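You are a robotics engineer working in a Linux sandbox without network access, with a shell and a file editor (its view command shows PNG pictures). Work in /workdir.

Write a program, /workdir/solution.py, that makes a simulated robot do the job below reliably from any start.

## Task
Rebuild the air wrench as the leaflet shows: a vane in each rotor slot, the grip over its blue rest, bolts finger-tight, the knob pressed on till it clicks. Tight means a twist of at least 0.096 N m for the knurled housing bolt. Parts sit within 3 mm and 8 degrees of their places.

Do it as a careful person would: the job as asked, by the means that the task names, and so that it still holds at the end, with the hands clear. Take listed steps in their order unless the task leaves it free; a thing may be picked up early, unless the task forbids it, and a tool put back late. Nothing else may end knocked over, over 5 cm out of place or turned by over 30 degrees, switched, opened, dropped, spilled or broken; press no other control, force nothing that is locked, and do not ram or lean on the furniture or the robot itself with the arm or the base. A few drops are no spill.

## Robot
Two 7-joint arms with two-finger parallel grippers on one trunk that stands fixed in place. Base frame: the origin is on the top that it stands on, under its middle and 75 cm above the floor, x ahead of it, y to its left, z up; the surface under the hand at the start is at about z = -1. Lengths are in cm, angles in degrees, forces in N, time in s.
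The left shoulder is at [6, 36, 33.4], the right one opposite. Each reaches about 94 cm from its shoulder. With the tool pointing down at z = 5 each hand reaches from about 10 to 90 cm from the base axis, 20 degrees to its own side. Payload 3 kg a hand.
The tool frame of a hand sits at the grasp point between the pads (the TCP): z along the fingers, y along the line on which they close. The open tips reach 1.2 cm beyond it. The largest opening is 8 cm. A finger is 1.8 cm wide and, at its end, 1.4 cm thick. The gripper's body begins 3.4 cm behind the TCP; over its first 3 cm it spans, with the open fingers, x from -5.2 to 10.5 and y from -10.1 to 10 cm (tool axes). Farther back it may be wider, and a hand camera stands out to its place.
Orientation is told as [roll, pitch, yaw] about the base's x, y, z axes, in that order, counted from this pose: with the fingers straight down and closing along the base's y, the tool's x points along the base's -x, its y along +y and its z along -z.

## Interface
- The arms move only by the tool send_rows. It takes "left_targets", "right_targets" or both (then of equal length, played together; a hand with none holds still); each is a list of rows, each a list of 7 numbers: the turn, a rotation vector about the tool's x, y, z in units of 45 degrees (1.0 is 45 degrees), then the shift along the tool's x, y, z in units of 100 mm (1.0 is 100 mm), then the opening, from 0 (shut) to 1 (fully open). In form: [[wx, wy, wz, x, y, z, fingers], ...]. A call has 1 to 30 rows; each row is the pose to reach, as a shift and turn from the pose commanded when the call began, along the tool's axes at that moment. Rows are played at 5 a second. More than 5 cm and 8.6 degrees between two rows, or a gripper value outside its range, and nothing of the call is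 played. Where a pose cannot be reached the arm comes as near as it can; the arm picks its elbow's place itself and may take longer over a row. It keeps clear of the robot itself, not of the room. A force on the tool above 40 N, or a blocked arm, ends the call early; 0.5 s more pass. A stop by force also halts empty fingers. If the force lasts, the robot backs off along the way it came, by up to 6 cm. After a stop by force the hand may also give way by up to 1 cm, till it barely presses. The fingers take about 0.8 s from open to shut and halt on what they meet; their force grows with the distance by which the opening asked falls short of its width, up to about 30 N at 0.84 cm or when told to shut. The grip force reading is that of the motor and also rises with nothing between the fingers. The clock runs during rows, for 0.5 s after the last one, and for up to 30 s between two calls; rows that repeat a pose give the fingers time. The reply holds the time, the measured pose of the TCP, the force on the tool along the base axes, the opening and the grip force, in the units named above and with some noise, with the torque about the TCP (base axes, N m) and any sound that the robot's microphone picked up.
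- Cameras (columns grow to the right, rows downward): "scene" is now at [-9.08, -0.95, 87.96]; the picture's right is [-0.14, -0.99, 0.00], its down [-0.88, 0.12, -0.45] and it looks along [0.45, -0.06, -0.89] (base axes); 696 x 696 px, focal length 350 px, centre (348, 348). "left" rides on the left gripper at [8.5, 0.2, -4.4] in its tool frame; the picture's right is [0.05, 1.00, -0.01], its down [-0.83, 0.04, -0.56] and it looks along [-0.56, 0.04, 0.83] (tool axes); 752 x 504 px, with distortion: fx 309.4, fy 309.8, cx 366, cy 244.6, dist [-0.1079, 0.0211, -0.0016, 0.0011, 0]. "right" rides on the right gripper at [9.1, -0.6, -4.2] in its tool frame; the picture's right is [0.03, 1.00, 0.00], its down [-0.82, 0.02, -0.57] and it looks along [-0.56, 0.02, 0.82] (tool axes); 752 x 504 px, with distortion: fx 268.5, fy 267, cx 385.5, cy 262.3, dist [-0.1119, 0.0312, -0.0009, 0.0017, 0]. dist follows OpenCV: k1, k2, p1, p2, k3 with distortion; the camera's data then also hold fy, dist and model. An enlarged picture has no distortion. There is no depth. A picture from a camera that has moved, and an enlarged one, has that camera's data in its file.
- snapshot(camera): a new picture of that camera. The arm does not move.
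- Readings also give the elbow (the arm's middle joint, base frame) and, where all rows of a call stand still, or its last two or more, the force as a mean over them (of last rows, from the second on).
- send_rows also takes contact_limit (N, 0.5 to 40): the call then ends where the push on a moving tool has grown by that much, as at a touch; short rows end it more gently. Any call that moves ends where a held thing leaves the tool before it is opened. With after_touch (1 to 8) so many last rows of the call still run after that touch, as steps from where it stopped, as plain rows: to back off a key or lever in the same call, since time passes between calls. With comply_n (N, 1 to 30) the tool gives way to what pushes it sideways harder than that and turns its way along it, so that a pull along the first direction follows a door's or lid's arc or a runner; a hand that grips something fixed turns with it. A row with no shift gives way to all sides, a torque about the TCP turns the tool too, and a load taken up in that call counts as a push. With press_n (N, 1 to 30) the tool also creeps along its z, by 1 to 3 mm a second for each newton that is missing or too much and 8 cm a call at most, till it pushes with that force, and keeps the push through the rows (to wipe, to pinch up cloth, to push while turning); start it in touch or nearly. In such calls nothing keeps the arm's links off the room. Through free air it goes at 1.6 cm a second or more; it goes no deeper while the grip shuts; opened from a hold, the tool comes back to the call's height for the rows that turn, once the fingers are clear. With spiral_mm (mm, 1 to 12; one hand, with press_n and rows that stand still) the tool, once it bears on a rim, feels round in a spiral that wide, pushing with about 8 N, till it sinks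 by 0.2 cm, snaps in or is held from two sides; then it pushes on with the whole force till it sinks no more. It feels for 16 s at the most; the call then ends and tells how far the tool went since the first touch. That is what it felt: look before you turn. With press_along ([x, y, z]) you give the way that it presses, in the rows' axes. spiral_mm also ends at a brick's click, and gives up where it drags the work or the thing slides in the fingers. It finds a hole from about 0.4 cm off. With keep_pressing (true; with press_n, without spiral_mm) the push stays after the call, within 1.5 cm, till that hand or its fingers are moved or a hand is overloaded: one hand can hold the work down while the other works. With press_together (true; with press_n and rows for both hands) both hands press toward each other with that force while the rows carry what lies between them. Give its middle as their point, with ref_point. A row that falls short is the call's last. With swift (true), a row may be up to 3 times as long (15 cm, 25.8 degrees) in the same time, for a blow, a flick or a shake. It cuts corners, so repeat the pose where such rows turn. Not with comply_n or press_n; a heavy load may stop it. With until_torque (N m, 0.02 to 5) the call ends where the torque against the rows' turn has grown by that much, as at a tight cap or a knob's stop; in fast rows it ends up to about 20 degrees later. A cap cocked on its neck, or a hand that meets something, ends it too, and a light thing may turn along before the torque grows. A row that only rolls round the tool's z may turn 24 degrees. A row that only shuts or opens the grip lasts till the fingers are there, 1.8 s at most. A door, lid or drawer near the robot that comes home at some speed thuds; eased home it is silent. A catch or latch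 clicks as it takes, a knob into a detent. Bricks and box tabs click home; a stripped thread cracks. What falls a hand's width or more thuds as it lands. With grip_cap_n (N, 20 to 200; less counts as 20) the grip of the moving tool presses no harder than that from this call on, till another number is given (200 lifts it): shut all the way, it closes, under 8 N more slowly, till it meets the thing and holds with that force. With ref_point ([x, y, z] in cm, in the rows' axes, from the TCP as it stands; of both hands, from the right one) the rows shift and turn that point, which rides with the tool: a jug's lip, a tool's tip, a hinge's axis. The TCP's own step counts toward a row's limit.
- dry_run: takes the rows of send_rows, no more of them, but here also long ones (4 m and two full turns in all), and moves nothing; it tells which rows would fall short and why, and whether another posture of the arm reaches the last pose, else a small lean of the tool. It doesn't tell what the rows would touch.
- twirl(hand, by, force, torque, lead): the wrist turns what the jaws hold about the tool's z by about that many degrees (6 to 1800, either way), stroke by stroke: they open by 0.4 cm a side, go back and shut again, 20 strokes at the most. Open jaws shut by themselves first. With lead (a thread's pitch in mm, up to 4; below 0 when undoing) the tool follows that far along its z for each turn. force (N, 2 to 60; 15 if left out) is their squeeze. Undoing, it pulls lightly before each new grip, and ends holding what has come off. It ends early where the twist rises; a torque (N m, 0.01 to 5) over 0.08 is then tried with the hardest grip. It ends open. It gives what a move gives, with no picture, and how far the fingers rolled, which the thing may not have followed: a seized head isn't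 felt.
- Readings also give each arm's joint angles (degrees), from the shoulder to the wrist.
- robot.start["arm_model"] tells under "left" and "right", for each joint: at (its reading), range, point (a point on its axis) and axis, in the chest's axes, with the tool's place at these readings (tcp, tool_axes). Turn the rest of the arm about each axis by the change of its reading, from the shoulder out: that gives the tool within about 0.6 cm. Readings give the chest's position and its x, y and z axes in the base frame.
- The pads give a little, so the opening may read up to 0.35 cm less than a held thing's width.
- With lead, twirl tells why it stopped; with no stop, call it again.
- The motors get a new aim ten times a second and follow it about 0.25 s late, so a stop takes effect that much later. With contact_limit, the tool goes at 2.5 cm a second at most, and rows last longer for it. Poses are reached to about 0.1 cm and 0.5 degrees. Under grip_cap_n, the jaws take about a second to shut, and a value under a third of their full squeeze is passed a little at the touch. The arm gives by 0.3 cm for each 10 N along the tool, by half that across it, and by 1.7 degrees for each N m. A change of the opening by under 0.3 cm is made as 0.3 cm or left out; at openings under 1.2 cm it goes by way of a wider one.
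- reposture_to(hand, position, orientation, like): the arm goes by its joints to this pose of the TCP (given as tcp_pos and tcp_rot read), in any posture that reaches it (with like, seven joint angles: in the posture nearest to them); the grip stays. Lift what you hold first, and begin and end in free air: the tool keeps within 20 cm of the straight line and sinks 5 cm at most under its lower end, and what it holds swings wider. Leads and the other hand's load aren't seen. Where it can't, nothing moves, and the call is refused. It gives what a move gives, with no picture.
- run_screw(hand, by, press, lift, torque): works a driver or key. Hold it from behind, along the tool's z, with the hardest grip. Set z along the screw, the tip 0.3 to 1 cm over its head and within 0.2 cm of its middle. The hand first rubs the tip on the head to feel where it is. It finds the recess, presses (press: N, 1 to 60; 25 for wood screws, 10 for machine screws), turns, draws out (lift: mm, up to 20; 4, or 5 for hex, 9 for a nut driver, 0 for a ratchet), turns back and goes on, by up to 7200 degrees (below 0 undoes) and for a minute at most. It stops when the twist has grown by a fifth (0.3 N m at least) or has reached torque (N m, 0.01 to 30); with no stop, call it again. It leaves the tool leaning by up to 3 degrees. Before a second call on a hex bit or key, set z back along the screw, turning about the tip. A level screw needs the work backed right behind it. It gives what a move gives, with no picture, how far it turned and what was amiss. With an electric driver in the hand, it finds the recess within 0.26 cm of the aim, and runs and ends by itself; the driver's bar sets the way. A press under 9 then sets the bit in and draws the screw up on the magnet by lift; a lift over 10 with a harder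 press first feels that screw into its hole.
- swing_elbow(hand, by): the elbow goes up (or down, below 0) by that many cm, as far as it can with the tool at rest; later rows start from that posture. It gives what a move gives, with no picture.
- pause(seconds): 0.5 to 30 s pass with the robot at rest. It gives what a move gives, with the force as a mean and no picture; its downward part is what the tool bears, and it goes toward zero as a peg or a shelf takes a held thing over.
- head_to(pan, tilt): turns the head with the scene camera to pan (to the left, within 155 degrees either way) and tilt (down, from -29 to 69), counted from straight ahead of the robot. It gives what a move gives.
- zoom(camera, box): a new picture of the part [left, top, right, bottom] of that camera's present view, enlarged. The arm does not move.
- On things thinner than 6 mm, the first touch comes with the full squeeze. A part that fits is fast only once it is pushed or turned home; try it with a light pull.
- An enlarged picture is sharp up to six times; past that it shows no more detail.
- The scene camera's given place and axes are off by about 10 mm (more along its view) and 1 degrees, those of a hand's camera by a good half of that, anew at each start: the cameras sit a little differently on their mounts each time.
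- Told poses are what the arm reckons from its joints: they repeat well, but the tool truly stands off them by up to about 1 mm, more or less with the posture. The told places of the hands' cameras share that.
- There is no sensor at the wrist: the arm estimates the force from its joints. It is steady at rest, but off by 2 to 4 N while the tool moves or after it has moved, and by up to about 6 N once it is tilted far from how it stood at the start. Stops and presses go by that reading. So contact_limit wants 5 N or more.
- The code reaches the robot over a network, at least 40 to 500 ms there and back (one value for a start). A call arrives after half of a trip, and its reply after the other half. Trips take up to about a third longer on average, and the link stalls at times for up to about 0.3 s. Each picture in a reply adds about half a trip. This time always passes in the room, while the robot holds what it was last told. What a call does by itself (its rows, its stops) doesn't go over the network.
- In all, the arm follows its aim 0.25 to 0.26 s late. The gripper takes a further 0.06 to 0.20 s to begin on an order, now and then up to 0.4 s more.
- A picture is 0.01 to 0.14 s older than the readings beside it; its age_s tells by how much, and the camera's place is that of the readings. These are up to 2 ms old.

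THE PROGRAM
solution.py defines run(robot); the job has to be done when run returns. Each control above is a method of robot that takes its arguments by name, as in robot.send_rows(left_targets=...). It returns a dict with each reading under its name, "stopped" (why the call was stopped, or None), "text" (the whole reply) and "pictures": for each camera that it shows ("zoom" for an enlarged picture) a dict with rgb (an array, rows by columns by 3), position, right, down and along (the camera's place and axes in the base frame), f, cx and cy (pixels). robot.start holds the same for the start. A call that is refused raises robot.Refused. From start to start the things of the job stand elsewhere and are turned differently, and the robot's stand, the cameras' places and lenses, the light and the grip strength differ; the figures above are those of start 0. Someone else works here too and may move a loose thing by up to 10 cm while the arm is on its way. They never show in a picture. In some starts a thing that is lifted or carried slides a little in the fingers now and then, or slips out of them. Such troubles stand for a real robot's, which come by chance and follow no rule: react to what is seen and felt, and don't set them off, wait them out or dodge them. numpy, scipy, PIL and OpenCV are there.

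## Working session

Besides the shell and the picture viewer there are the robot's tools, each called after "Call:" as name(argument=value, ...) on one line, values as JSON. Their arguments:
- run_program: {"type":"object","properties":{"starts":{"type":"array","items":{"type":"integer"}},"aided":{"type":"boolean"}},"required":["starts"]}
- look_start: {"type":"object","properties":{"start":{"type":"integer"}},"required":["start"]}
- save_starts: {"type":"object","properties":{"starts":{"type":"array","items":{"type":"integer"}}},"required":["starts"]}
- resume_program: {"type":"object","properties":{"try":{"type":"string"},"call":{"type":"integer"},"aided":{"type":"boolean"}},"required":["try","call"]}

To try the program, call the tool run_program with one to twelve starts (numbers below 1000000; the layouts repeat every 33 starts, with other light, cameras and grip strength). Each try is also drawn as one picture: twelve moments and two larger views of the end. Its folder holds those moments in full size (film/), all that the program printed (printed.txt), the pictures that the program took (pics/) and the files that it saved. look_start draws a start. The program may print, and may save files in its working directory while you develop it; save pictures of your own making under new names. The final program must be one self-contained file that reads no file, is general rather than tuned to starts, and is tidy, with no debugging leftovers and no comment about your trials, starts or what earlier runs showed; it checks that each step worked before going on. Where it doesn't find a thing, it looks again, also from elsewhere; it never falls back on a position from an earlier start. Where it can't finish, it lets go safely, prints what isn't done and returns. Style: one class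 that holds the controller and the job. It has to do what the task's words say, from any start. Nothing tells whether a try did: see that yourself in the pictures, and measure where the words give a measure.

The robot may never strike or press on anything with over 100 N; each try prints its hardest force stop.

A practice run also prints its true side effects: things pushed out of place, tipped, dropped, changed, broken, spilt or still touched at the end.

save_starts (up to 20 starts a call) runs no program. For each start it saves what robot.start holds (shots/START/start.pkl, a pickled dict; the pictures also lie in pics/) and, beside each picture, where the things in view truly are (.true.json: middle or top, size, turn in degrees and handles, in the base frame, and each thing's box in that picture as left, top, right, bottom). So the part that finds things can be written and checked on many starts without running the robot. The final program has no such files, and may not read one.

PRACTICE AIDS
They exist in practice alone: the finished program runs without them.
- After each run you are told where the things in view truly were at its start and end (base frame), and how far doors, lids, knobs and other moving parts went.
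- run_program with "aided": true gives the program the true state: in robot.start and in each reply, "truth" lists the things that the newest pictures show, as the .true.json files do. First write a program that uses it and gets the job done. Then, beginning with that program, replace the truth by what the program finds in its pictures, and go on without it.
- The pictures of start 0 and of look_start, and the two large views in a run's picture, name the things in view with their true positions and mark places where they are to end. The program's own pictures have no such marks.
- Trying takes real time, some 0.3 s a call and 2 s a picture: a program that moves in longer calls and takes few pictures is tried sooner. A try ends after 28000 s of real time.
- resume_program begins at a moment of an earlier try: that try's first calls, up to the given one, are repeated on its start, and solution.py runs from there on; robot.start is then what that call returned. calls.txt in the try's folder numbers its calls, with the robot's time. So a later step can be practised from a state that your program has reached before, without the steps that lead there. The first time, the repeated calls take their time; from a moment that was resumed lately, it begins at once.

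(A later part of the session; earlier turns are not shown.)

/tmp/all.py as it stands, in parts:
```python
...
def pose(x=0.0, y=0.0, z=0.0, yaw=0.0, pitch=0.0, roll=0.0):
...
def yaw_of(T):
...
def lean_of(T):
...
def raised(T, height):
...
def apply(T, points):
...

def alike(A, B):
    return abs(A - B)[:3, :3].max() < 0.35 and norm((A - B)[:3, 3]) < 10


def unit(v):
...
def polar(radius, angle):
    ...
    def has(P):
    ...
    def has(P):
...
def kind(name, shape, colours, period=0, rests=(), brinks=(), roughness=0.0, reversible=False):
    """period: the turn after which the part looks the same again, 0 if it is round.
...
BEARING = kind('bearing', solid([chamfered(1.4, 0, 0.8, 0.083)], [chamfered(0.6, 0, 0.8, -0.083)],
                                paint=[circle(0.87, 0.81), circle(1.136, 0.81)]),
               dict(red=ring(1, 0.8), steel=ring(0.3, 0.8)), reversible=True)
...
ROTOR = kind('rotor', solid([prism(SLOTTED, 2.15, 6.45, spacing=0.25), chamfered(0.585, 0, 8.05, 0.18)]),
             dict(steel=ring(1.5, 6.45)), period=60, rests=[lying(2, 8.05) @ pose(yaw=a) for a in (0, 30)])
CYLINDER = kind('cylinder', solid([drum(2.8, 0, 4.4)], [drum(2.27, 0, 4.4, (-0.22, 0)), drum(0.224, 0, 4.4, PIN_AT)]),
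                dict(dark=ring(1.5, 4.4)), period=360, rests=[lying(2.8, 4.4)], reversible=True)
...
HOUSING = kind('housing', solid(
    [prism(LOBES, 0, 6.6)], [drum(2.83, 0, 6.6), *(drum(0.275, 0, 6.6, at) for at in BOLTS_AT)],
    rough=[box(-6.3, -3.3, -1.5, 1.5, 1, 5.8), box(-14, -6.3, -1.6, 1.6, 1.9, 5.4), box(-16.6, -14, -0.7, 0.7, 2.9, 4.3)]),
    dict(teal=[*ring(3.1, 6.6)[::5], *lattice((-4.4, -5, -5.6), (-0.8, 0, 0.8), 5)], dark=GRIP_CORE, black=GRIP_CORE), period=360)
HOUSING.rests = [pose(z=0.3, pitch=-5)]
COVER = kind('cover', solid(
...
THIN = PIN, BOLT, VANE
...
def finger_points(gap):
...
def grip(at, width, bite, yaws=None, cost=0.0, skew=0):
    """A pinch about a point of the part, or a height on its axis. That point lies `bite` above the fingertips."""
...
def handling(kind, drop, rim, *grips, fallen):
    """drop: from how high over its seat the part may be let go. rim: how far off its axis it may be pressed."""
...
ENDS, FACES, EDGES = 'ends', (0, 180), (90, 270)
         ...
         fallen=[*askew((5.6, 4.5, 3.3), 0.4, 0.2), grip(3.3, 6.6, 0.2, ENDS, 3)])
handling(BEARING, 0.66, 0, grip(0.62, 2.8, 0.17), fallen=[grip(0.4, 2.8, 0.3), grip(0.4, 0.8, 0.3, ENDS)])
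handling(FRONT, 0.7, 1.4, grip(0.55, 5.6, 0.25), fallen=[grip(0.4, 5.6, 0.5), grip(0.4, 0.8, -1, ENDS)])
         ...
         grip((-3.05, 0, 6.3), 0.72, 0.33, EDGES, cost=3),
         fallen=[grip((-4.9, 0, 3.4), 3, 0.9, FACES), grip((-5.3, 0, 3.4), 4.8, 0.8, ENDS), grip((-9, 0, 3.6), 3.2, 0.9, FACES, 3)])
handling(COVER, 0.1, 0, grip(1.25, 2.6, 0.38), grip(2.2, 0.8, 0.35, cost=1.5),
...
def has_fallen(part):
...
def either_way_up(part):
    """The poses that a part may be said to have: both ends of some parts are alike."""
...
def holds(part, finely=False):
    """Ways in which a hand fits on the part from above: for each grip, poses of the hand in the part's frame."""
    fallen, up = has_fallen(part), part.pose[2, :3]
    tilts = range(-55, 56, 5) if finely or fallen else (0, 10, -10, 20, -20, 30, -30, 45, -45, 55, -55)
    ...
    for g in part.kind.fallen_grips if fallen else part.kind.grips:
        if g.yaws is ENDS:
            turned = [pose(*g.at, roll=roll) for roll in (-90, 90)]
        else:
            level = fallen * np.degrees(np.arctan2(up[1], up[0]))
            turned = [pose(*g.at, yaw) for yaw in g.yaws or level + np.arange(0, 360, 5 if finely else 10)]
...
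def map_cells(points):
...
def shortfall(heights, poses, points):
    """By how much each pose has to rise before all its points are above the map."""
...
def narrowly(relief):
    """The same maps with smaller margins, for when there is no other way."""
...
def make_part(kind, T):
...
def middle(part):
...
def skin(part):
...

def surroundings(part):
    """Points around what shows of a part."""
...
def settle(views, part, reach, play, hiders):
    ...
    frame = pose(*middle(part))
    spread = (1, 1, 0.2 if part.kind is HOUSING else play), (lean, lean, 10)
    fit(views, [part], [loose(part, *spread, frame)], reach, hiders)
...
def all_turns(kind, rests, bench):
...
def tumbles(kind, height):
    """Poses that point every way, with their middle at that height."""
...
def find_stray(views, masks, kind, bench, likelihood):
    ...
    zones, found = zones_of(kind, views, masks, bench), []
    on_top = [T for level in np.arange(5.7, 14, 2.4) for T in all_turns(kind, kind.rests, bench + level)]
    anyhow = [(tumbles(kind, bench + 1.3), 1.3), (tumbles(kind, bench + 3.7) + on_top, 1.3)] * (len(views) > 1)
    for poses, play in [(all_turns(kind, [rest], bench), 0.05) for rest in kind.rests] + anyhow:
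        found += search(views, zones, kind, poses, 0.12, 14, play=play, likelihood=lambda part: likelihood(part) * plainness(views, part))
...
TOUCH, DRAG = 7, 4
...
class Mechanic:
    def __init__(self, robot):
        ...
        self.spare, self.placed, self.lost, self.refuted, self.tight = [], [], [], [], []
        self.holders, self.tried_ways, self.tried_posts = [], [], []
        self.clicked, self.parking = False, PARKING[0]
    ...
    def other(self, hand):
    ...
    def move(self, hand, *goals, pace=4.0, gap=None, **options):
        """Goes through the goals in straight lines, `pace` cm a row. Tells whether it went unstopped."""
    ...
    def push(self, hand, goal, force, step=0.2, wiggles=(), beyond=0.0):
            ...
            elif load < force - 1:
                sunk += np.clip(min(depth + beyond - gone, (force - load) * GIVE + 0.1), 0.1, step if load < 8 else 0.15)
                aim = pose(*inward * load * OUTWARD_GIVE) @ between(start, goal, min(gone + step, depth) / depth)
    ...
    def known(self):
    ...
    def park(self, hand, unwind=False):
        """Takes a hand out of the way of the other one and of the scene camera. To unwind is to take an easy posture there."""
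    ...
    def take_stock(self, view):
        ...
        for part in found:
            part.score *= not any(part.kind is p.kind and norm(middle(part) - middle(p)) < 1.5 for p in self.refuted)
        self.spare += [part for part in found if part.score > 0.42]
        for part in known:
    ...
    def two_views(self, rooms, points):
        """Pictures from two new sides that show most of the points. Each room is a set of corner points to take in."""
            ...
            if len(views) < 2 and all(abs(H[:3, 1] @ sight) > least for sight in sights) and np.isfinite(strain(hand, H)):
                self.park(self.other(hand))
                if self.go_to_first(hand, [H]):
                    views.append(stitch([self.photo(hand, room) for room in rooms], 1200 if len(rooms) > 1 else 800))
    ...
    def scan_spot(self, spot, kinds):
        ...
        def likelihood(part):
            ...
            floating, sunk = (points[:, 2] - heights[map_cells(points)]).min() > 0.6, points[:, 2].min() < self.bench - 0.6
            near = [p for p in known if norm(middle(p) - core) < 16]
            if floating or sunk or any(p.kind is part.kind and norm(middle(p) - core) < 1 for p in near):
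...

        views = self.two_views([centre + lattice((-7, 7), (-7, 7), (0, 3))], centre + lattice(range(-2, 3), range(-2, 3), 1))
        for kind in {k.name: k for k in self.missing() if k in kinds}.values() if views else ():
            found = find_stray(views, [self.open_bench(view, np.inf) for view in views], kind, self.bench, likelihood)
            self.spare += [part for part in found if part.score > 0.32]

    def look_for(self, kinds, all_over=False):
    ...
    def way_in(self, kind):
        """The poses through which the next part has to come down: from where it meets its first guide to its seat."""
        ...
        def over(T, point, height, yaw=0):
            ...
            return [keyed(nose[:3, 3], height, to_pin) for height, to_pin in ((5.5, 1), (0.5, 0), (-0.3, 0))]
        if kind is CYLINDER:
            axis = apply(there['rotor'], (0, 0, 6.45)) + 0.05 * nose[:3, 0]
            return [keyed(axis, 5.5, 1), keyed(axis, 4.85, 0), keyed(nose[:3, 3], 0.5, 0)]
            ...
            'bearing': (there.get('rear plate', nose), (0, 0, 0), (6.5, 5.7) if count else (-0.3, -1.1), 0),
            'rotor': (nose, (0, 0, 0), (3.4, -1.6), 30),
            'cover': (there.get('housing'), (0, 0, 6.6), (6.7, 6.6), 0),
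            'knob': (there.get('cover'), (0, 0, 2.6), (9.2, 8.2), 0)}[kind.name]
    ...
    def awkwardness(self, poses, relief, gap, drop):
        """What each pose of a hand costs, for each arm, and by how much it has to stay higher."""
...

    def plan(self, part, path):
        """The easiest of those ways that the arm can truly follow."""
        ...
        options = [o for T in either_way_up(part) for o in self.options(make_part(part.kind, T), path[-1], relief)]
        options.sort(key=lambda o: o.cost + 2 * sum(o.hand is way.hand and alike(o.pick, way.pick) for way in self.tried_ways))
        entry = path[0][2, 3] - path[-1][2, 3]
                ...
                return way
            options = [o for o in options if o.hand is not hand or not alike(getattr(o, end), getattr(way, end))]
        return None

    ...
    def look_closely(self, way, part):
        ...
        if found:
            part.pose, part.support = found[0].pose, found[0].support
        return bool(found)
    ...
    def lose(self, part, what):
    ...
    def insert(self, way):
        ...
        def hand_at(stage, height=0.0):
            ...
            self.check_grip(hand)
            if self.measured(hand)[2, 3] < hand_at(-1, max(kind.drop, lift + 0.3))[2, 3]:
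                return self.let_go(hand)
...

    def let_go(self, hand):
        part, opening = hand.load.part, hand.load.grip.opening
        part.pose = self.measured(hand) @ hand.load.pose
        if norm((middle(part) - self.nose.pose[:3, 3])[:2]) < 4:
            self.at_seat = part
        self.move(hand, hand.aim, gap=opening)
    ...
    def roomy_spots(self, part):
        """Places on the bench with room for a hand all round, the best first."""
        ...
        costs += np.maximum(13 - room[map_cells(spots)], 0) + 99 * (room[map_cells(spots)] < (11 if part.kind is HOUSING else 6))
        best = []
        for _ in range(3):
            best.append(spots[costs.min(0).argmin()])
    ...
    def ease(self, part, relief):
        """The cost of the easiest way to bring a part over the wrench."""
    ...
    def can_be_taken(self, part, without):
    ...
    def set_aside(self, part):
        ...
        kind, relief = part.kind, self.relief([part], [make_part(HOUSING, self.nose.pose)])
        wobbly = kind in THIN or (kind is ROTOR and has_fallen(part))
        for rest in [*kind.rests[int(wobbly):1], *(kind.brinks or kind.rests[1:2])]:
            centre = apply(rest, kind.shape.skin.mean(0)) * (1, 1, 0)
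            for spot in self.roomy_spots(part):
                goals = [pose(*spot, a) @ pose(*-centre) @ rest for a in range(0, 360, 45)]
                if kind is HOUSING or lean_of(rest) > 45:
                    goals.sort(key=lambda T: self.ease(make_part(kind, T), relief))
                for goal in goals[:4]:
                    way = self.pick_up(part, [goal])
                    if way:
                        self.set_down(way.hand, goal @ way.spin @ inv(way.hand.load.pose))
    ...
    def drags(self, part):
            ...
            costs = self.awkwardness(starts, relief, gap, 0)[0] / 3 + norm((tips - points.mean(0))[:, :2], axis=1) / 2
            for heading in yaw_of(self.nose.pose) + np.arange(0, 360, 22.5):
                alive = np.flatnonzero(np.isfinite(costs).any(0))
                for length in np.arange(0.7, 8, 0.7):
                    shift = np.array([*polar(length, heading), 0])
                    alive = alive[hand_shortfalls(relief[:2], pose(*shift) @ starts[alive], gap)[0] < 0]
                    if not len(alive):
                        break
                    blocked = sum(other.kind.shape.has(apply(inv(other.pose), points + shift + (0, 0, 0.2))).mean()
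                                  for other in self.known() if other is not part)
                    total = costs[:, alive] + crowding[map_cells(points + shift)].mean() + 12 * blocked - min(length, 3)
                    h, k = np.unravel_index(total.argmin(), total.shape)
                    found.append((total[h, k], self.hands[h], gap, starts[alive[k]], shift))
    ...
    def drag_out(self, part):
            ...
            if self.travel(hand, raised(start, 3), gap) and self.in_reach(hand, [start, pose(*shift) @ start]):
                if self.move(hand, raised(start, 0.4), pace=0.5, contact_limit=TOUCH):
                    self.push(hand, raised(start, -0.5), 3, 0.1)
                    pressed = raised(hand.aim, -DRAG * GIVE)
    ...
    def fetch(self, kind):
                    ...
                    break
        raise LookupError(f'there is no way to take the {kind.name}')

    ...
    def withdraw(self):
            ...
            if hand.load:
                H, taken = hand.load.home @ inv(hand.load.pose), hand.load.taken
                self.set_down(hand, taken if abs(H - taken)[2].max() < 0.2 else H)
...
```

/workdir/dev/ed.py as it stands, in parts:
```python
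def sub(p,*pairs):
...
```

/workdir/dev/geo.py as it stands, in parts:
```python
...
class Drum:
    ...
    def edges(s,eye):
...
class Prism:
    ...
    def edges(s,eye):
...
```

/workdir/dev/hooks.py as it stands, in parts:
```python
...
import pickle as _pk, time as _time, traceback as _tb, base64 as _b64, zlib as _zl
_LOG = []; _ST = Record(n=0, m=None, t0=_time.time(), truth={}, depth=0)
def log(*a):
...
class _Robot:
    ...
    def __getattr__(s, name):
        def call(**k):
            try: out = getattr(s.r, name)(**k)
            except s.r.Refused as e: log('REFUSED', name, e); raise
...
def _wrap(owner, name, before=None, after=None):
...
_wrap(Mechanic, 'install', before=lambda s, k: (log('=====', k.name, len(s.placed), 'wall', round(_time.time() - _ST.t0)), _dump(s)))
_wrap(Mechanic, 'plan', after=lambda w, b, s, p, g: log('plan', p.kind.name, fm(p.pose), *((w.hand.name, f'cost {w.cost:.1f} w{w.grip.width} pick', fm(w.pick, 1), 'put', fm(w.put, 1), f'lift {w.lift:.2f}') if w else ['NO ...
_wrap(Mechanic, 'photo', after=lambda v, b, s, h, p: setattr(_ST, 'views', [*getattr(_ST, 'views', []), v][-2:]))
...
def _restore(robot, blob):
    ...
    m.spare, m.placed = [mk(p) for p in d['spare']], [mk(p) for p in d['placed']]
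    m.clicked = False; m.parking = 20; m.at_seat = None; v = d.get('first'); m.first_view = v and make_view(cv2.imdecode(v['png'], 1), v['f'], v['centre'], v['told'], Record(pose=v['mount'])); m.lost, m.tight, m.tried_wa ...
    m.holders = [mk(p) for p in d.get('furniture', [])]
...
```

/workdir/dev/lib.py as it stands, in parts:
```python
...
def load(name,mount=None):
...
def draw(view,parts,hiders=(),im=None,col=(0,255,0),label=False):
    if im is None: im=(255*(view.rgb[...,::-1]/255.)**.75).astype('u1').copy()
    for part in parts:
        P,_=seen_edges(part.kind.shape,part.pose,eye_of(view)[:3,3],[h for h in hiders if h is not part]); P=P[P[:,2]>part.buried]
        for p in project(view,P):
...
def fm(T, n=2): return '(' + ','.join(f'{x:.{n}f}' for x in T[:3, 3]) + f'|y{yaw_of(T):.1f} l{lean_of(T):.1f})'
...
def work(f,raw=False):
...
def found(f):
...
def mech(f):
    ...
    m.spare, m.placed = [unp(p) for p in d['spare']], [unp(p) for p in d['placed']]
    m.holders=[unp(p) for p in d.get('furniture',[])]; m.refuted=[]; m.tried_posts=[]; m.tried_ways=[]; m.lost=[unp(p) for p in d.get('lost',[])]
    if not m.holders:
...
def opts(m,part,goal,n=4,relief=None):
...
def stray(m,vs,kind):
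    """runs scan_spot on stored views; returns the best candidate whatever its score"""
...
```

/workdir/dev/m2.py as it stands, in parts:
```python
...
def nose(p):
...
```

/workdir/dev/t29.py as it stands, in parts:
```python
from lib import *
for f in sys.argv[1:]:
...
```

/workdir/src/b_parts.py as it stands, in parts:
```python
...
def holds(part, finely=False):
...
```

View /workdir/pics/t.png

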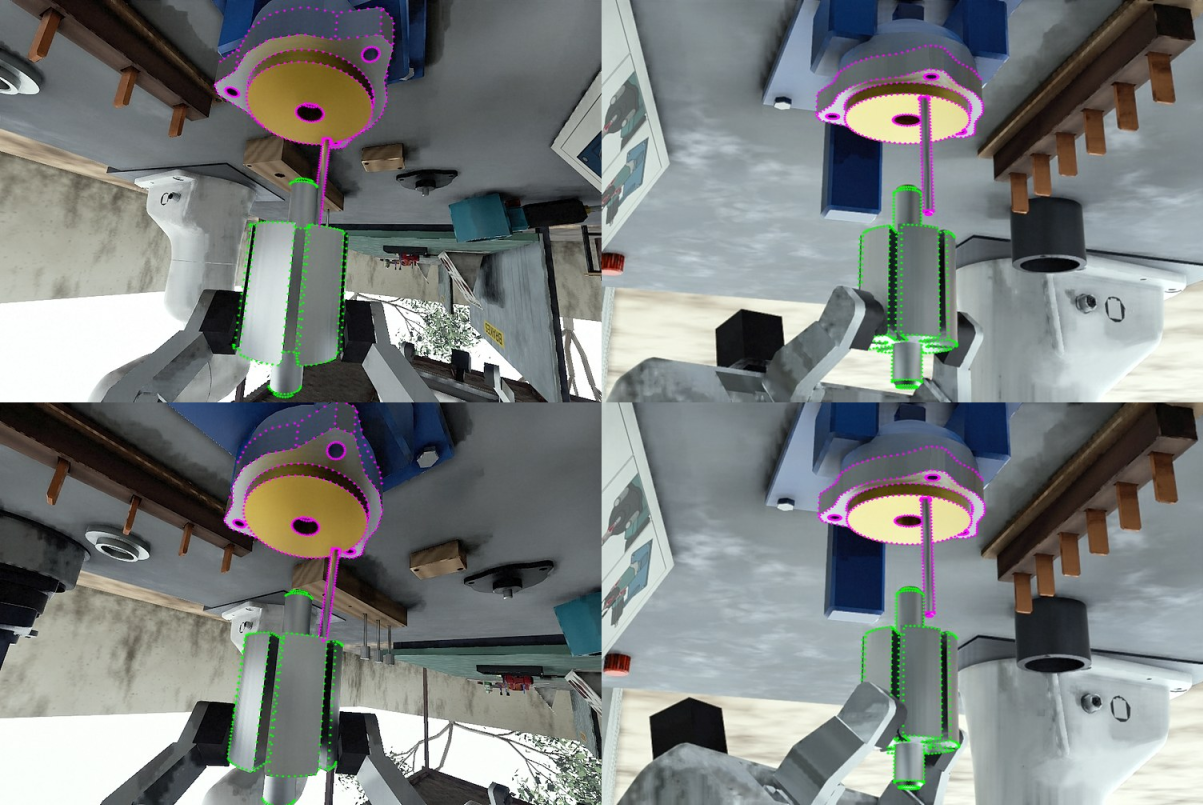

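```bash
cd /workdir/dev; export OMP_NUM_THREADS=1; python3 - <<'E'
from lib import *
for f in ['037_start19/w0400','037_start19/w0824','037_start19/w1048'[:-2]+'*']:
    for g in sorted(glob.glob('../runs/'+f+'.pkl'))[:1]:
        vs,hs,H=work(g); n=hs[0].pose
        print(g,[(h.kind.name,apply(inv(n)@h.pose,[(0,0,0),(0,0,h.kind.height)]).round(2).tolist()) for h in hs[1:3]])
for d in sorted(glob.glob('../runs/03[1247]*')):
    fs=sorted(glob.glob(d+'/s03_*'))
    if fs:
        try: s=pickle.load(open(fs[0],'rb'))
        except Exception as e: continue
        print(d[8:],apply(inv(s['nose']['pose'])@s['placed'][1]['pose'],(0,0,6.6)).round(2)[:2],end='; ')
E
grep -E '^\[129[0-9] ' ../runs/037_start19/log.txt | cut -c1-250; ./at 037_start16 1247 70 180 | grep -v -E '=====|NOTE scan|show ok|load ok|still True' | head -14;  ./at 037_start16 1585 70 180 | grep -v -E '=====|NOTE scan|show ok|load ok|still True' | head -34
```

```text
../runs/037_start19/w0400.pkl [('bearing', [[-0.02, 0.03, -1.1], [-0.02, 0.03, -0.3]]), ('pin', [[2.4, -0.03, -1.09], [2.27, -0.24, 5.5]])]
../runs/037_start19/w0824.pkl [('pin', [[2.4, -0.01, -1.09], [2.24, -0.27, 5.5]]), ('front plate', [[-0.05, 0.01, -0.3], [-0.05, 0.01, 0.5]])]
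../runs/037_start19/w1029.pkl [('pin', [[2.41, 0.0, -1.09], [2.05, -0.28, 5.5]]), ('front plate', [[-0.05, 0.01, -0.3], [-0.05, 0.01, 0.5]])]
031_start0 [2.38 0.17]; 031_start1 [2.42 0.1 ]; 031_start2 [2.59 0.07]; 031_start4 [2.46 0.02]; 031_start5 [ 2.57 -0.07]; 031_start6 [2.41 0.03]; 031_start7 [ 2.67 -0.02]; 031_start8 [ 2.43 -0.08]; 032_start1 [2.42 0.24]; 032_start10 [ 2.42 -0.02]; 032_start11 [2.45 0.05]; 032_start12 [2.36 0.04]; 032_start13 [ 2.46 -0.09]; 032_start14 [2.42 0.17]; 032_start2 [ 2.4  -0.08]; 032_start3 [ 2.29 -0.06]; 032_start7 [2.56 0.02]; 032_start9 [ 2.39 -0.04]; 034_start1 [2.37 0.1 ]; 034_start15 [ 2.48 -0.06]; 037_start16 [2.35 0.08]; 037_start19 [ 2.27 -0.24]; 037_start5 [2.57 0.06]; 037_start9 [2.43 0.01]; [1291 2041s]   push 4N left 0.31: 3.59/-2 3.36/4 3.32/6 3.32/0 xy [ 0.1  -0.02] F [-1. -6. -3.]
[1292 2042s] TROUBLE LookupError('the rotor does not go in')
[1293 2042s]   dry right right hand would fall short: row 9, 10, 11, 12 (row 9: the arm would meet the other arm; short by 1.9 cm and 7.0 degrees; no clear posture reaches the last pose from here; it does with the tool turned
[1294 2042s]   dry right right hand would fall short: row 9, 10, 11, 12 (row 9: the arm would meet the other arm; short by 0.4 cm and 0.0 degrees; no clear posture reaches the last pose from here; it does with the tool turned
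[1295 2042s]   dry right right hand would fall short: row 9, 10, 11, 12 (row 9: the arm would meet the other arm; short by 0.5 cm and 1.0 degrees; no clear posture reaches the last pose from here; it does with the tool turned
[1295 2042s] TROUBLE LookupError('the rotor could not be set down')
[1296 2042s]   dry right right hand would fall short: row 9, 10, 11, 12 (row 9: the arm would meet the other arm; short by 1.9 cm and 7.0 degrees; no clear posture reaches the last pose from here; it does with the tool turned
[1297 2042s]   dry right right hand would fall short: row 9, 10, 11, 12 (row 9: the arm would meet the other arm; short by 0.4 cm and 0.0 degrees; no clear posture reaches the last pose from here; it does with the tool turned
[1298 2042s]   dry right right hand would fall short: row 9, 10, 11, 12 (row 9: the arm would meet the other arm; short by 0.5 cm and 1.0 degrees; no clear posture reaches the last pose from here; it does with the tool turned
[1298 2042s] TROUBLE LookupError('the rotor could not be set down')
[1299 2042s]   dry right right hand would fall short: row 9, 10, 11, 12 (row 9: the arm would meet the other arm; short by 1.9 cm and 7.0 degrees; no clear posture reaches the last pose from here; it does with the tool turned
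[1247 2299s] send_rows left {'contact_limit': 7} [29.62, -31.51, 10.69] F [0.5, -0.6, 3.1] gap 2.3 changed by as much as was 
[1247 2301s] TROUBLE LookupError('the fingers did not get round the housing')
[1265 2322s] squared fro(-0.01,-0.02,-0.30|y0.5 l0.0) rot(-0.05,-0.12,-1.61|y29.1 l0.1) cyl(-0.03,-0.02,0.50|y1.8 l0.0) rea(-0.03,-0.03,4.90|y4.2 l0.0)
[1267 2322s] plan housing (32.78,-31.07,-0.37|y10.9 l0.7) left cost 8.3 w0.72 pick (29.6,-31.3,6.8|y100.9 l0.7) put (37.1,3.8,13.0|y1.5 l0.0) lift 0.53
[1275 2353s] close True (32.65,-31.06,-0.27|y10.7 l0.3) chg (-0.13,0.03,0.10|0.5,0.7,-0.2) sup 0.57
[1279 2356s] send_rows left {'contact_limit': 7} [29.56, -31.46, 10.66] F [0.2, 1.1, 2.5] gap 2.26 changed by as much as was 
[1279 2359s] TROUBLE LookupError('the fingers did not get round the housing')
[1297 2382s] squared fro(-0.01,-0.02,-0.30|y0.5 l0.0) rot(-0.05,-0.12,-1.61|y29.1 l0.1) cyl(-0.03,-0.02,0.50|y1.8 l0.0) rea(-0.03,-0.03,4.90|y4.2 l0.0)
[1299 2382s] plan housing (32.80,-31.07,-0.40|y11.0 l0.7) left cost 7.0 w0.72 pick (29.7,-31.3,6.7|y-79.0 l0.7) put (37.1,3.8,13.0|y-178.5 l0.0) lift 0.53
[1306 2408s] close True (32.65,-31.05,-0.30|y10.8 l0.1) chg (-0.14,0.04,0.10|0.1,0.7,-0.2) sup 0.56
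[1310 2411s] send_rows left {'contact_limit': 7} [29.57, -31.44, 10.67] F [-0.5, -0.5, 1.6] gap 2.26 changed by as much as wa
[1310 2414s] TROUBLE LookupError('the fingers did not get round the housing')
[1328 2436s] squared fro(-0.01,-0.02,-0.30|y0.5 l0.0) rot(-0.05,-0.12,-1.61|y29.1 l0.1) cyl(-0.03,-0.02,0.50|y1.8 l0.0) rea(-0.03,-0.03,4.90|y4.2 l0.0)
[1330 2436s] plan housing (32.80,-31.08,-0.41|y10.9 l0.8) left cost 8.3 w0.72 pick (29.7,-31.4,6.7|y100.9 l0.8) put (37.1,3.8,13.0|y1.5 l0.0) lift 0.53
[1586 2903s] squared fro(-0.01,-0.02,-0.30|y0.5 l0.0) rot(-0.05,-0.12,-1.61|y29.1 l0.1) cyl(-0.03,-0.02,0.50|y1.8 l0.0) rea(-0.03,-0.03,4.90|y4.2 l0.0)
[1590 2903s] plan housing (32.81,-31.08,-0.42|y10.9 l0.8) right cost 14.4 w0.72 pick (29.8,-32.0,6.9|y-78.7 l54.8) put (36.5,3.7,13.2|y-178.5 l55.0) lift 0.55
[1594 2925s] close True (32.70,-31.00,-0.29|y10.8 l0.8) chg (-0.09,0.10,0.14|0.8,0.2,-0.1) sup 0.54
[1603 2935s] send_rows right {} [29.91, -31.88, 16.46] F [0.9, -2.2, -1.6] gap 0.0 the held thing left the tool; the commanded pose is now the mea
[1603 2938s] let go at (31.48,-4.72,3.37|y99.1 l1.2) F [0.9, -2.2, -1.6]
[1606 2942s] TROUBLE LookupError('the housing is not in the fingers')
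[1625 2967s] squared fro(-0.01,-0.02,-0.30|y0.5 l0.0) rot(-0.05,-0.12,-1.61|y29.1 l0.1) cyl(-0.03,-0.02,0.50|y1.8 l0.0) rea(-0.03,-0.03,4.90|y4.2 l0.0)
[1639 3002s] find_stray housing (35.1,14.1,2.8|y74.9 l88.8)0.14 118s
[1648 3049s] find_stray housing (42.1,-38.0,3.8|y-81.8 l90.0)0.53 110s
[1648 3049s] NOTE drags 1056 [[38.8, 4.3, -2.0], [38.3, -2.3, -2.0]] ('right', 8, '(38.47,5.05,2.65|y135.0 l0.0)', [7.7, -0.0, 0.0])
[1660 3098s] push 3N left 0.46: 1.75/0 1.41/4 1.43/0 xy [38.42 5.04] F [-2. -3. 7.]
[1662 3100s] send_rows right {'contact_limit': 14} [42.93, -38.79, 8.39] F [-0.7, -1.3, 3.8] gap 7.96 changed by as much as 
[1663 3104s] TROUBLE LookupError('the housing has been drawn into the open')
[1680 3122s] squared fro(-0.01,-0.02,-0.30|y0.5 l0.0) rot(-0.05,-0.12,-1.61|y29.1 l0.1) cyl(-0.03,-0.02,0.50|y1.8 l0.0) rea(-0.03,-0.03,4.90|y4.2 l0.0)
[1695 3161s] find_stray housing (36.4,14.3,4.3|y-27.4 l88.5)0.12 137s
[1705 3211s] find_stray housing (42.0,-38.3,3.7|y-82.3 l89.7)0.59 68s
[1705 3211s] plan housing (42.05,-38.28,3.75|y-82.3 l89.7) NONE
[1705 3211s] ASIDE housing
[1705 3211s] plan housing (42.05,-38.28,3.75|y-82.3 l89.7) NONE
[1705 3211s] ASIDE cover
[1707 3211s] plan cover (50.85,-27.54,-0.28|y37.5 l0.5) right cost 0.0 w2.6 pick (50.9,-27.5,1.8|y67.5 l0.5) put (56.0,-30.0,1.8|y30.0 l0.0) lift 0.00
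[1713 3252s] close True (50.83,-27.62,-0.25|y37.7 l0.3) chg (-0.06,-0.05,0.03|-0.4,0.1,0.1) sup 0.52
[1719 3260s] send_rows right {} [50.82, -27.6, 5.83] F [-0.1, -2.9, 0.7] gap 0.0 the held thing left the tool; the commanded pose is now the measu
[1719 3262s] let go at (28.63,13.25,-2.01|y126.2 l0.2) F [-0.1, -2.9, 0.7]
[1722 3266s] TROUBLE LookupError('the cover is not in the fingers')
RuntimeError: the cover is not in the fingers

[1722 3266s] END wall 4729 cpu 1108
```

```bash
cd /workdir/dev; F='=====|NOTE scan|show ok|load ok|still True'; grep -E '^\[14[45][0-9] ' ../runs/037_start5/log.txt | cut -c1-210 | head -9; ./at 037_start5 1452 12 180 | grep -v -E "$F"; echo; ./at 037_start9 925 16 180 | grep -v -E "$F"; echo; ./at 037_start19 99 8 180 | grep -v -E "$F"; echo; ./at 037_start5 583 7 180 | grep -v -E "$F"
```

```text
[1442 2681s] plan bearing (4.23,17.75,-0.79|y0.0 l0.2) right cost 4.6 w2.8 pick (4.1,17.9,0.9|y120.0 l9.9) put (32.1,0.7,12.7|y103.4 l10.0) lift 0.43
[1443 2681s]   dry right right hand would fall short: row 11, 12 (row 11: the arm would meet the other arm; short by 1.7 cm and 3.0 degrees; no clear posture reaches the last pose from here; it does with the to
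[1444 2681s]   dry right right hand would fall short: row 11, 12 (row 11: the arm would meet the other arm; short by 1.7 cm and 0.0 degrees; no clear posture reaches the last pose from here; it does with the to
[1445 2681s]   dry right right hand would fall short: row 11, 12 (row 11: the arm would meet the other arm; short by 1.7 cm and 7.0 degrees; no clear posture reaches the last pose from here; it does with the to
[1449 2688s]   dry right right hand would fall short: row 6 (row 6: the arm would meet the robot's body; short by 2.3 cm and 1.0 degrees; another posture of the arm reaches the last pose)
[1450 2688s]   dry right right hand would fall short: row 6 (row 6: the arm would meet the robot's body; short by 2.3 cm and 0.0 degrees; another posture of the arm reaches the last pose)
[1451 2688s]   dry right right hand would fall short: row 2, 6 (row 2: the arm would meet the other arm; short by 5.9 cm and 0.0 degrees; another posture of the arm reaches the last pose)
[1451 2688s] TROUBLE LookupError('the arm did not get to the bearing')
[1452 2688s]    send_rows right {} [4.54, 18.46, 7.7] F [2.4, -0.8, 0.8] gap 7.99 None {'right hand out of reach, approached as far as the arm can': 'row 1 (row 1: the arm would meet the other arm; short by 0.8
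[1452 2688s] send_rows right {} [4.54, 18.46, 7.7] F [2.4, -0.8, 0.8] gap 7.99 None {'right hand out of reach, approached as far as the arm can': 'row 1 (row 1: the arm would me
[1456 2696s] send_rows right {} [4.53, 18.46, 7.7] F [2.2, -0.8, 0.7] gap 7.99 None {'right hand out of reach, approached as far as the arm can': 'row 1 (row 1: the arm would me
[1479 2717s] plan bearing (4.23,17.76,-0.79|y0.0 l0.2) right cost 4.6 w2.8 pick (4.1,17.9,0.9|y120.0 l9.9) put (32.1,0.7,12.7|y103.4 l10.0) lift 0.43
[1486 2745s] close False (4.23,17.76,-0.79|y0.0 l0.2) chg (0.00,0.00,0.00|-0.0,-0.0,-0.0) sup 0.70
[1486 2745s] TROUBLE LookupError('the bearing is not where it was')
[1506 2768s] plan bearing (10.23,13.38,-0.79|y-0.0 l0.1) right cost 3.4 w2.8 pick (10.2,13.4,0.9|y90.0 l0.1) put (32.2,0.5,12.6|y103.4 l0.0) lift 0.35
[1514 2799s] close True (10.18,13.37,-0.92|y-0.1 l0.2) chg (-0.05,-0.01,-0.13|-0.2,0.1,-0.1) sup 0.65

[927 1263s] SEATED vane (-0.00,0.00,0.00|0.0,0.0,0.0) in nose (-1.40,-0.83,0.50|y-149.5 l0.0) sup 0.43
[927 1263s] plan vane (28.31,-20.77,0.09|y74.9 l89.9) NONE
[927 1263s] plan vane (28.37,-14.05,0.10|y-172.9 l89.8) NONE
[927 1263s] ASIDE vane
[932 1282s] plan vane (32.46,-21.93,0.10|y73.8 l90.1) left cost 3.8 w1 pick (29.8,-21.2,1.3|y-15.7 l15.0) put (40.5,8.4,1.3|y-135.0 l14.9) lift 0.04
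[940 1297s] close True (32.45,-21.93,0.09|y74.5 l90.1) chg (-0.00,0.00,0.01|0.0,0.0,0.7) sup 0.54
[949 1305s] push 3N left 0.32: -5.69/-0 -5.83/4 -5.83/-0 xy [ 0.66 -7.64] F [0. 3. 5.]
[972 1331s] send_rows left {} [40.49, 8.49, 1.37] F [-0.5, 1.7, -0.2] gap 0.88 passed its limit at 40 N (the readings are fro
[972 1332s] push 8N left 0.57: -1.06/-1 -5.97/0 xy [-25.91 4.04] F [-3. -1. 1.]
[972 1332s] let go at (-25.91,4.04,-5.97|y38.5 l90.1) F [-0.5, 1.7, -0.2]
[975 1335s] plan vane (28.37,-14.05,0.10|y-172.9 l89.8) NONE
[977 1335s] plan vane (41.53,9.54,0.07|y-45.3 l89.9) left cost 12.2 w1 pick (38.6,6.6,1.4|y-135.1 l45.0) put (35.9,-18.6,10.7|y-83.0 l44.9) lift 2.68
[985 1351s] close True (41.51,9.52,0.13|y-44.6 l90.3) chg (-0.00,0.05,0.04|0.3,0.1,0.6) sup 0.57

[99 189s] ASIDE knob
[101 189s] plan knob (38.32,6.83,-0.23|y-0.0 l0.1) left cost 4.6 w2.35 pick (38.4,6.9,1.3|y45.0 l15.0) put (44.1,45.9,1.4|y-35.0 l15.0) lift 0.00
[108 226s] close True (38.24,6.81,-0.23|y0.1 l0.4) chg (-0.08,-0.02,-0.00|-0.2,0.3,0.1) sup 0.32
[112 228s] send_rows left {'contact_limit': 7} [38.3, 6.92, 1.56] F [2.1, 0.3, 2.0] gap 3.3 changed by as much as was asked; 
[112 230s] TROUBLE LookupError('the fingers did not get round the knob')

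[587 1112s] SEATED rotor (-0.01,0.01,-0.01|0.0,0.1,-3.4) in nose (-0.02,0.01,-1.61|y26.6 l0.1) sup 0.49
[589 1112s] plan cylinder (28.27,37.59,1.94|y-42.2 l88.1) left cost 6.8 w5.6 pick (31.0,35.1,2.5|y-42.1 l55.0) put (32.1,0.9,9.5|y-87.5 l33.1) lift 0.00
[593 1123s] close False (28.27,37.59,1.94|y-42.2 l88.1) chg (0.00,-0.00,-0.00|-0.0,-0.0,-0.0) sup 0.77
[593 1123s] TROUBLE LookupError('the cylinder is not where it was')
[614 1148s] plan cylinder (32.18,32.33,-0.81|y-61.0 l0.6) right cost 1.8 w5.6 pick (32.2,32.3,3.2|y119.0 l9.5) put (32.1,0.4,9.8|y92.4 l10.0) lift 0.00
```

```bash
cd /workdir/dev; cp -r ../src ../src_037; cat ed.py; cat > e14.py <<'E'
from ed import sub
sub('a','''def alike(A, B):
    return abs(A - B)[:3, :3].max() < 0.35 and norm((A - B)[:3, 3]) < 10''','''def alike(A, B, tolerance=0.35):
    return abs(A - B)[:3, :3].max() < tolerance and norm((A - B)[:3, 3]) < 10''')
sub('b','HOUSING.rests = [pose(z=0.3, pitch=-5)]','HOUSING.rests = [pose(z=0.3, pitch=-5), *(pose(z=4.05, pitch=-10, roll=roll) for roll in (90, -90))]',
 'handling(BEARING, 0.66, 0, grip(0.62, 2.8, 0.17),','handling(BEARING, 0.66, 0, grip(0.66, 2.8, 0.13),',
 '''         fallen=[grip((-4.9, 0, 3.4), 3, 0.9, FACES), grip((-5.3, 0, 3.4), 4.8, 0.8, ENDS), grip((-9, 0, 3.6), 3.2, 0.9, FACES, 3)])''',
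 '''         fallen=[grip((-4.9, 0, 3.4), 3, 0.9, FACES), grip((-5.3, 0, 3.4), 4.8, 0.8, ENDS), grip((-3.05, 0, 0.3), 0.72, 0.5, EDGES, 3)])''',
 ('''    fallen, up = has_fallen(part), part.pose[2, :3]''','''        if g.yaws is ENDS:'''),
 '''    up = part.pose[2, :3]
    tilts = range(-55, 56, 5) if finely or has_fallen(part) else (0, 10, -10, 20, -20, 30, -30, 45, -45, 55, -55)
    shifts = [pose(aside) for aside in ((0, -0.3, 0.3) if finely else (0,))]
    for g, fallen in [(g, False) for g in part.kind.grips] + [(g, True) for g in part.kind.fallen_grips if has_fallen(part)]:
        if g.yaws is ENDS:''',
 'level = fallen * np','level = has_fallen(part) * np')
sub('c','(1, 1, 0.2 if part.kind is HOUSING else play)','(1, 1, max(play, 0.2 * (part.kind is HOUSING)))',
 ('''    on_top = [T for level''','''    for poses, play in [(all_turns'''),
 '''    on_top = [T for level in np.arange(1.2, 16, 1.8) for T in all_turns(kind, kind.rests, bench + level)]
    anyhow = [(poses, 1.3) for poses in (tumbles(kind, bench + 1.3), on_top, tumbles(kind, bench + 3.7))] * (len(views) > 1)
    for poses, play in [(all_turns''',
 '''def surroundings(part):''','''def overlap(part, others):
    """The share of a part's edges that would lie within other things."""
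    points = apply(part.pose, part.kind.shape.edges[::3, :3]) + (0, 0, 0.25)
    return sum(p.kind.shape.has(apply(inv(p.pose), points)).mean() for p in others if p is not part and norm(middle(p) - middle(part)) < 16)


def surroundings(part):''')
sub('d','self.holders, self.tried_ways, self.tried_posts = [], [], []','self.holders, self.tried_ways, self.tried_posts, self.tried_drags = [], [], [], []',
 '''0.1, step if load < 8 else 0.15)''','''0.1,
                                step if load < 8 and gone < depth - 1 else min(step, 0.16))''',
 '''            part.score *= not any(part.kind is p.kind and norm(middle(part) - middle(p)) < 1.5 for p in self.refuted)
''','''            refuted = any(part.kind is p.kind and norm(middle(part) - middle(p)) < 1.5 for p in self.refuted)
            part.score *= not refuted and overlap(part, self.known() + found) < 0.08
''',
 ('''            near = [p for p in known if norm(middle(p) - core) < 16]''','''        views = self.two_views([centre'''),
 '''            twin = any(p.kind is part.kind and norm(middle(p) - core) < 1 for p in known)
            if floating or sunk or twin or overlap(part, known) > 0.35:
                return 0
            return 0.7 ** sum(p.kind is part.kind and abs(p.pose - part.pose)[:, 2:].max() < 0.5 for p in self.refuted)

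        views = self.two_views([centre''',
 '''            self.spare += [part for part in found if part.score > 0.32]
''','''            self.spare += [self.not_sunk(part) for part in found if part.score > 0.32]

    def not_sunk(self, part):
        part.pose = raised(part.pose, max(self.bench - 0.05 - skin(part)[:, 2].min(), 0) * (part.kind is not HOUSING))
        return part
''')
sub('e','''        if kind is CYLINDER:
            axis =''','''        if kind is ROTOR:
            past_pin = min(apply(inv(nose) @ there['pin'], (0, 0, 6.6))[0] - 2.5, 0)
            return [over(nose, (x, 0, 0), height, 30) for x, height in ((past_pin, 3.4), (0, 1.2), (0, -1.6))]
        if kind is CYLINDER:
            axis =''',
 '''            'rotor': (nose, (0, 0, 0), (3.4, -1.6), 30),
''','',
 ('''    def plan(self, part, path):''','''        options.sort(key=lambda o: o.cost'''),
 '''    def plan(self, part, path, finely=False):
        """The easiest of those ways that the arm can truly follow."""
        relief = self.relief([part])
        options = [o for T in either_way_up(part)
                   for o in self.options(make_part(part.kind, T), path[-1], narrowly(relief) if finely else relief, finely)]
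        if not options:
            return None
        options.sort(key=lambda o: o.cost''',
 '''getattr(way, end))]
        return None''','''getattr(way, end), 0.2 if finely else 0.35)]
        return None if finely else self.plan(part, path, finely=True)''',
 '''part.pose, part.support = found[0].pose, found[0].support''','''part.pose, part.support = self.not_sunk(found[0]).pose, found[0].support''',
 'hand_at(-1, max(kind.drop, lift + 0.3))','hand_at(-1, max(kind.drop, lift + (0.18 if kind is BEARING else 0.3)))',
 '''        best = []
        for _ in range(3):''','''        costs += 99 * (norm(spots - middle(part), axis=1) < 8 * (not has_fallen(part)))
        best = []
        for _ in range(3):''',
 ('''        wobbly = kind in THIN''','''            centre = apply(rest'''),
 '''        rests = [] if kind in THIN or (kind is ROTOR and has_fallen(part)) else kind.rests[:1]
        if kind in THIN or has_fallen(part):
            rests += kind.brinks or kind.rests[1:2]
        for rest in rests * self.can_be_taken(part, []):
            centre = apply(rest''',
 '''                if kind is HOUSING or lean_of(rest) > 45:
                    goals.sort(key=lambda T: self.ease(make_part(kind, T), relief))
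''','''                if kind is HOUSING or lean_of(rest) > 45:
                    goals.sort(key=lambda T: self.ease(make_part(kind, T), relief))
                else:
                    del goals[1:]
''',
 '''            for heading in yaw_of(self.nose.pose) + np.arange(0, 360, 22.5):
                alive = np.flatnonzero(np.isfinite(costs).any(0))
                for length in np.arange(0.7, 8, 0.7):
                    shift = np.array([*polar(length, heading), 0])
''','''            for heading in yaw_of(self.nose.pose) + np.arange(0, 360, 22.5):
                alive, along = np.flatnonzero(np.isfinite(costs).any(0)), np.array([*polar(1, heading), 0])
                uphill = np.clip(shortfall(own, pose(*0.45 * along) @ starts, finger_points(gap)[::3]) / 0.45, -0.6, 0.6)
                in_vain = sum(max(along @ way, 0) ** 2 for at, way in self.tried_drags if norm(at - middle(part)) < 1.2)
                for length in np.arange(0.7, 8, 0.7):
                    shift = length * along
''',
 '''                    total = costs[:, alive] + crowding[map_cells(points + shift)].mean() + 12 * blocked - min(length, 3)
''','''                    total = (costs[:, alive] - 3 * uphill[alive] + 3 * in_vain + crowding[map_cells(points + shift)].mean()
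                             + 12 * blocked - min(length, 3))
''',
 '''                if self.move(hand, raised(start, 0.4), pace=0.5, contact_limit=TOUCH):
''','''                self.tried_drags.append((middle(part), unit(shift)))
                if self.move(hand, raised(start, 0.4), pace=0.5, contact_limit=TOUCH) or hand.aim[2, 3] < start[2, 3] + 1.2:
''',
 '''            for part in parts:
                if has_fallen(part) and len''','''            for part in parts[:1] if self.on_the_wrench(parts[0]) else parts:
                if has_fallen(part) and len''',
 '''        raise LookupError(f'there is no way to take the {kind.name}')''','''        self.refuted.append(parts[0])
        self.lose(parts[0], 'cannot be taken')''',
 '''        if norm((middle(part) - self.nose.pose[:3, 3])[:2]) < 4:
''','''        if self.on_the_wrench(part):
''',
 '''    def let_go(self, hand):''','''    def on_the_wrench(self, part):
        x, y, z = middle(part) - self.nose.pose[:3, 3]
        return np.hypot(x, y) < 4 and z > -1

    def let_go(self, hand):''',
 '''                H, taken = hand.load.home''','''                self.park(self.other(hand))
                H, taken = hand.load.home''')
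sub('h','''            try: out = getattr''','''            if _time.time() - _ST.t0 > _CAP: raise TimeoutError('dev cap')
            try: out = getattr''','_LOG = [];','_CAP = 6500; _LOG = [];','m.refuted = [];','m.refuted = []; m.tried_drags = [];',
 "_wrap(Mechanic, 'plan', after=lambda w, b, s, p, g: log('plan',","_wrap(Mechanic, 'plan', after=lambda w, b, s, p, g, **k: log('fine' if k else 'plan',")
E
python3 e14.py && sed -i 's/m.refuted=\[\]; m.tried_posts/m.refuted=[]; m.tried_drags=[]; m.tried_posts/' lib.py && python3 build.py -; grep -n '=====' ../runs/037_start17/log.txt | head -5; ls ../runs/037_start17/s00*
```

```text
def sub(p,*pairs):
    p='/workdir/'+{'a':'src/a_geometry.py','b':'src/b_parts.py','c':'src/c_vision.py','d':'src/d_robot.py','e':'src/e_job.py','h':'dev/hooks.py'}[p]
    s=open(p).read()
    for a,b in zip(pairs[::2],pairs[1::2]):
        if isinstance(a,tuple):
            assert s.count(a[0])==1,(a,s.count(a[0])); i=s.index(a[0]); j=s.index(a[1],i) if a[1] else len(s); s=s[:i]+b+s[j:]
        else:
            assert s.count(a)==1,(a,s.count(a)); s=s.replace(a,b)
    open(p,'w').write(s)
12:[113 207s] ===== make room
13:[113 207s] ===== bearing 0 wall 290
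23:[155 259s] ===== bearing 0 wall 357
29:[181 306s] ===== bearing 0 wall 408
58:[361 642s] ===== bearing 0 wall 784
../runs/037_start17/s00_1066.9.pkl
../runs/037_start17/s00_207.3.pkl
../runs/037_start17/s00_258.9.pkl
../runs/037_start17/s00_305.7.pkl
../runs/037_start17/s00_641.8.pkl
../runs/037_start17/s00_755.6.pkl
../runs/037_start17/s00_981.4.pklTraceback (most recent call last):
  File "/workdir/dev/build.py", line 15, in <module>
    compile(s,'s','exec'); open('/workdir/solution.py','w').write(s); print(len(s.splitlines()),'lines')
    ~~~~~~~^^^^^^^^^^^^^^
  File "s", line 364
    if g.yaws is ENDS:        if g.yaws is ENDS:
                              ^^
SyntaxError: invalid syntax
```

```bash
cd /workdir/dev; cp ../src_037/* ../src/; sed -i 's/s=s\[:i\]+b+s\[j:\]/s=s[:i]+(b[:-len(a[1])] if a[1] and b.endswith(a[1]) else b)+s[j:]/' ed.py; python3 - <<'E'
s=open('e14.py').read(); exec(s[:s.index("sub('h'")])
E
python3 build.py -
export OMP_NUM_THREADS=1; (python3 t29.py ../runs/037_start14/g0293.pkl ../runs/037_start14/g0311.pkl ../runs/037_start17/g0198.pkl ../runs/037_start17/g0204.pkl ../runs/037_start16/g1648.pkl > /tmp/o1 2>&1 &) ; cat > t34.py <<'E'
from lib import *
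vs,ms,k,bench,st=found('../runs/037_start16/g1705.pkl'); m=mech(st); p=stray(m,vs,HOUSING)[0]; print(fm(p.pose),p.score,Rotation.from_matrix(p.pose[:3,:3]).as_euler('xyz',degrees=True),p.pose[2,3]-bench)
m.spare.append(p); opts(m,p,m.way_in(HOUSING)[-1]); t=time.time(); print(m.can_be_taken(p,[]),time.time()-t)
for s in m.roomy_spots(p)[:1]:
    for a in range(0,360,90): opts(m,p,pose(*s,a)@HOUSING.rests[0],1)
E
python3 t34.py; cat /tmp/o1
```

```text
2178 lines
(42.05,-38.28,3.76|y-82.4 l89.8) 0.5878543532858431 [ 89.76158509 -10.5345205  -92.9377325 ] 4.031278358946299
housing 0 options 0.1s
True 0.07878375053405762
housing 0 options 0.1s
housing 0 options 0.1s
housing 0 options 0.1s
housing 0 options 0.1s
```

```bash
cd /workdir/dev; export OMP_NUM_THREADS=1; cat > t34.py <<'E'
from lib import *
vs,ms,k,bench,st=found('../runs/037_start16/g1705.pkl'); m=mech(st); p=make_part(HOUSING,pose(42.05,-38.28,3.76,-92.9,-10.5,89.8))
m.spare.append(p)
for g,G in holds(p): print(g.width,len(G), np.isfinite(m.awkwardness(p.pose@G,m.relief([p]),g.opening,.3)[0]).sum(1) if len(G) else '')
opts(m,p,m.way_in(HOUSING)[-1])
for s in m.roomy_spots(p)[:1]:
    for a in range(0,360,90): opts(m,p,pose(*s,a)@HOUSING.rests[0],1)
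q=make_part(HOUSING,pose(42,-38,0))
for g,G in holds(q): print(g.width,len(G),sorted(set(lean_of(G).round())))
E
python3 t34.py; sed -n '/^def holds/,/^def squared/p' ../src/b_parts.py; cat /tmp/o1
```

```text
3 0 
3 0 
0.72 0 
3 0 
4.8 20 [17  9]
0.72 0 
housing 0 options 0.1s
housing 0 options 0.1s
housing 0 options 0.1s
housing 0 options 0.1s
housing 0 options 0.1s
3 6 [np.float64(0.0), np.float64(10.0), np.float64(20.0), np.float64(30.0)]
3 5 [np.float64(0.0), np.float64(10.0), np.float64(20.0)]
0.72 2 [np.float64(0.0)]
def holds(part, finely=False):
    """Ways in which a hand fits on the part from above: for each grip, poses of the hand in the part's frame."""
    up = part.pose[2, :3]
    tilts = range(-55, 56, 5) if finely or has_fallen(part) else (0, 10, -10, 20, -20, 30, -30, 45, -45, 55, -55)
    shifts = [pose(aside) for aside in ((0, -0.3, 0.3) if finely else (0,))]
    for g, fallen in [(g, False) for g in part.kind.grips] + [(g, True) for g in part.kind.fallen_grips if has_fallen(part)]:
        if g.yaws is ENDS:
            turned = [pose(*g.at, roll=roll) for roll in (-90, 90)]
        else:
            level = has_fallen(part) * np.degrees(np.arctan2(up[1], up[0]))
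            turned = [pose(*g.at, yaw) for yaw in g.yaws or level + np.arange(0, 360, 5 if finely else 10)]
        if fallen:
            turned = [T @ pose(pitch=np.degrees(np.arctan2(up @ T[:3, 0], up @ T[:3, 2]))) @ pose(yaw=g.skew) for T in turned]
            tilted = [pose(z=-g.bite, pitch=tilt) @ shift @ pose(-np.clip(tilt / 20, -0.9, 0.9), 0, 1.2)
                      for tilt in tilts for shift in ([np.eye(4)] if tilt else [pose(x) for x in (0, -0.6, 0.6)])]
        else:
            tilted = [pose(pitch=tilt) @ shift @ pose(-0.4 * np.sign(tilt) * (g.bite < 0.42), 0, 1.2 - g.bite)
                      for tilt in tilts for shift in shifts]
        poses = (np.array(turned)[:, None] @ tilted).reshape(-1, 4, 4)
        bulk = np.vstack([finger_points(g.opening if g.skew else g.width + 0.3), PALM_POINTS[::3] - (0, 0, 0.3)])
        yield g, np.reshape([T for T in poses[upright(part.pose @ poses)] if not part.kind.shape.has(apply(T, bulk)).any()], (-1, 4, 4))


def upright(poses):
    return (lean_of(poses) < 57) & (abs(poses[:, 2, 1]) < 0.5)


def squared(held, g):
```

```bash
cd /workdir/dev; export OMP_NUM_THREADS=1; python3 - <<'E'
from ed import sub
sub('b','         grip((-3.05, 0, 6.3), 0.72, 0.33, EDGES, cost=3),','         grip((-3.05, 0, 6.3), 0.72, 0.33, EDGES, cost=3), grip((-3.05, 0, 6.43), 0.72, 0.33, EDGES, cost=7),')
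E
python3 t34.py; cat /tmp/o1
```

```text
3 0 
3 0 
0.72 0 
0.72 10 [0 0]
3 0 
4.8 20 [17  9]
0.72 0 
housing 0 options 0.1s
housing 0 options 0.1s
housing 0 options 0.1s
housing 0 options 0.1s
housing 0 options 0.1s
3 6 [np.float64(0.0), np.float64(10.0), np.float64(20.0), np.float64(30.0)]
3 5 [np.float64(0.0), np.float64(10.0), np.float64(20.0)]
0.72 2 [np.float64(0.0)]
0.72 14 [np.float64(0.0), np.float64(30.0), np.float64(45.0), np.float64(55.0)]
037_start14/g0293.pkl front plate (26.34,-2.82,5.05|y49.6 l4.5) 0.25 [0.26 0.24] 109 -0.001 11s
037_start14/g0311.pkl front plate (24.42,2.44,3.21|y25.4 l89.8) 0.34 [0.21 0.6 ] 47 -0.024 11s
037_start17/g0198.pkl bearing (39.51,7.58,-0.01|y-121.3 l1.0) 0.28 [0.46 0.35] 112 -0.073 5s
037_start17/g0204.pkl bearing (39.55,7.70,-0.14|y-0.0 l0.3) 0.21 [0.5  0.25] 54 -0.020 6s
037_start16/g1648.pkl housing (42.10,-37.97,3.82|y-81.8 l90.0) 0.51 [0.67 0.47] 5 -0.021 86s
```

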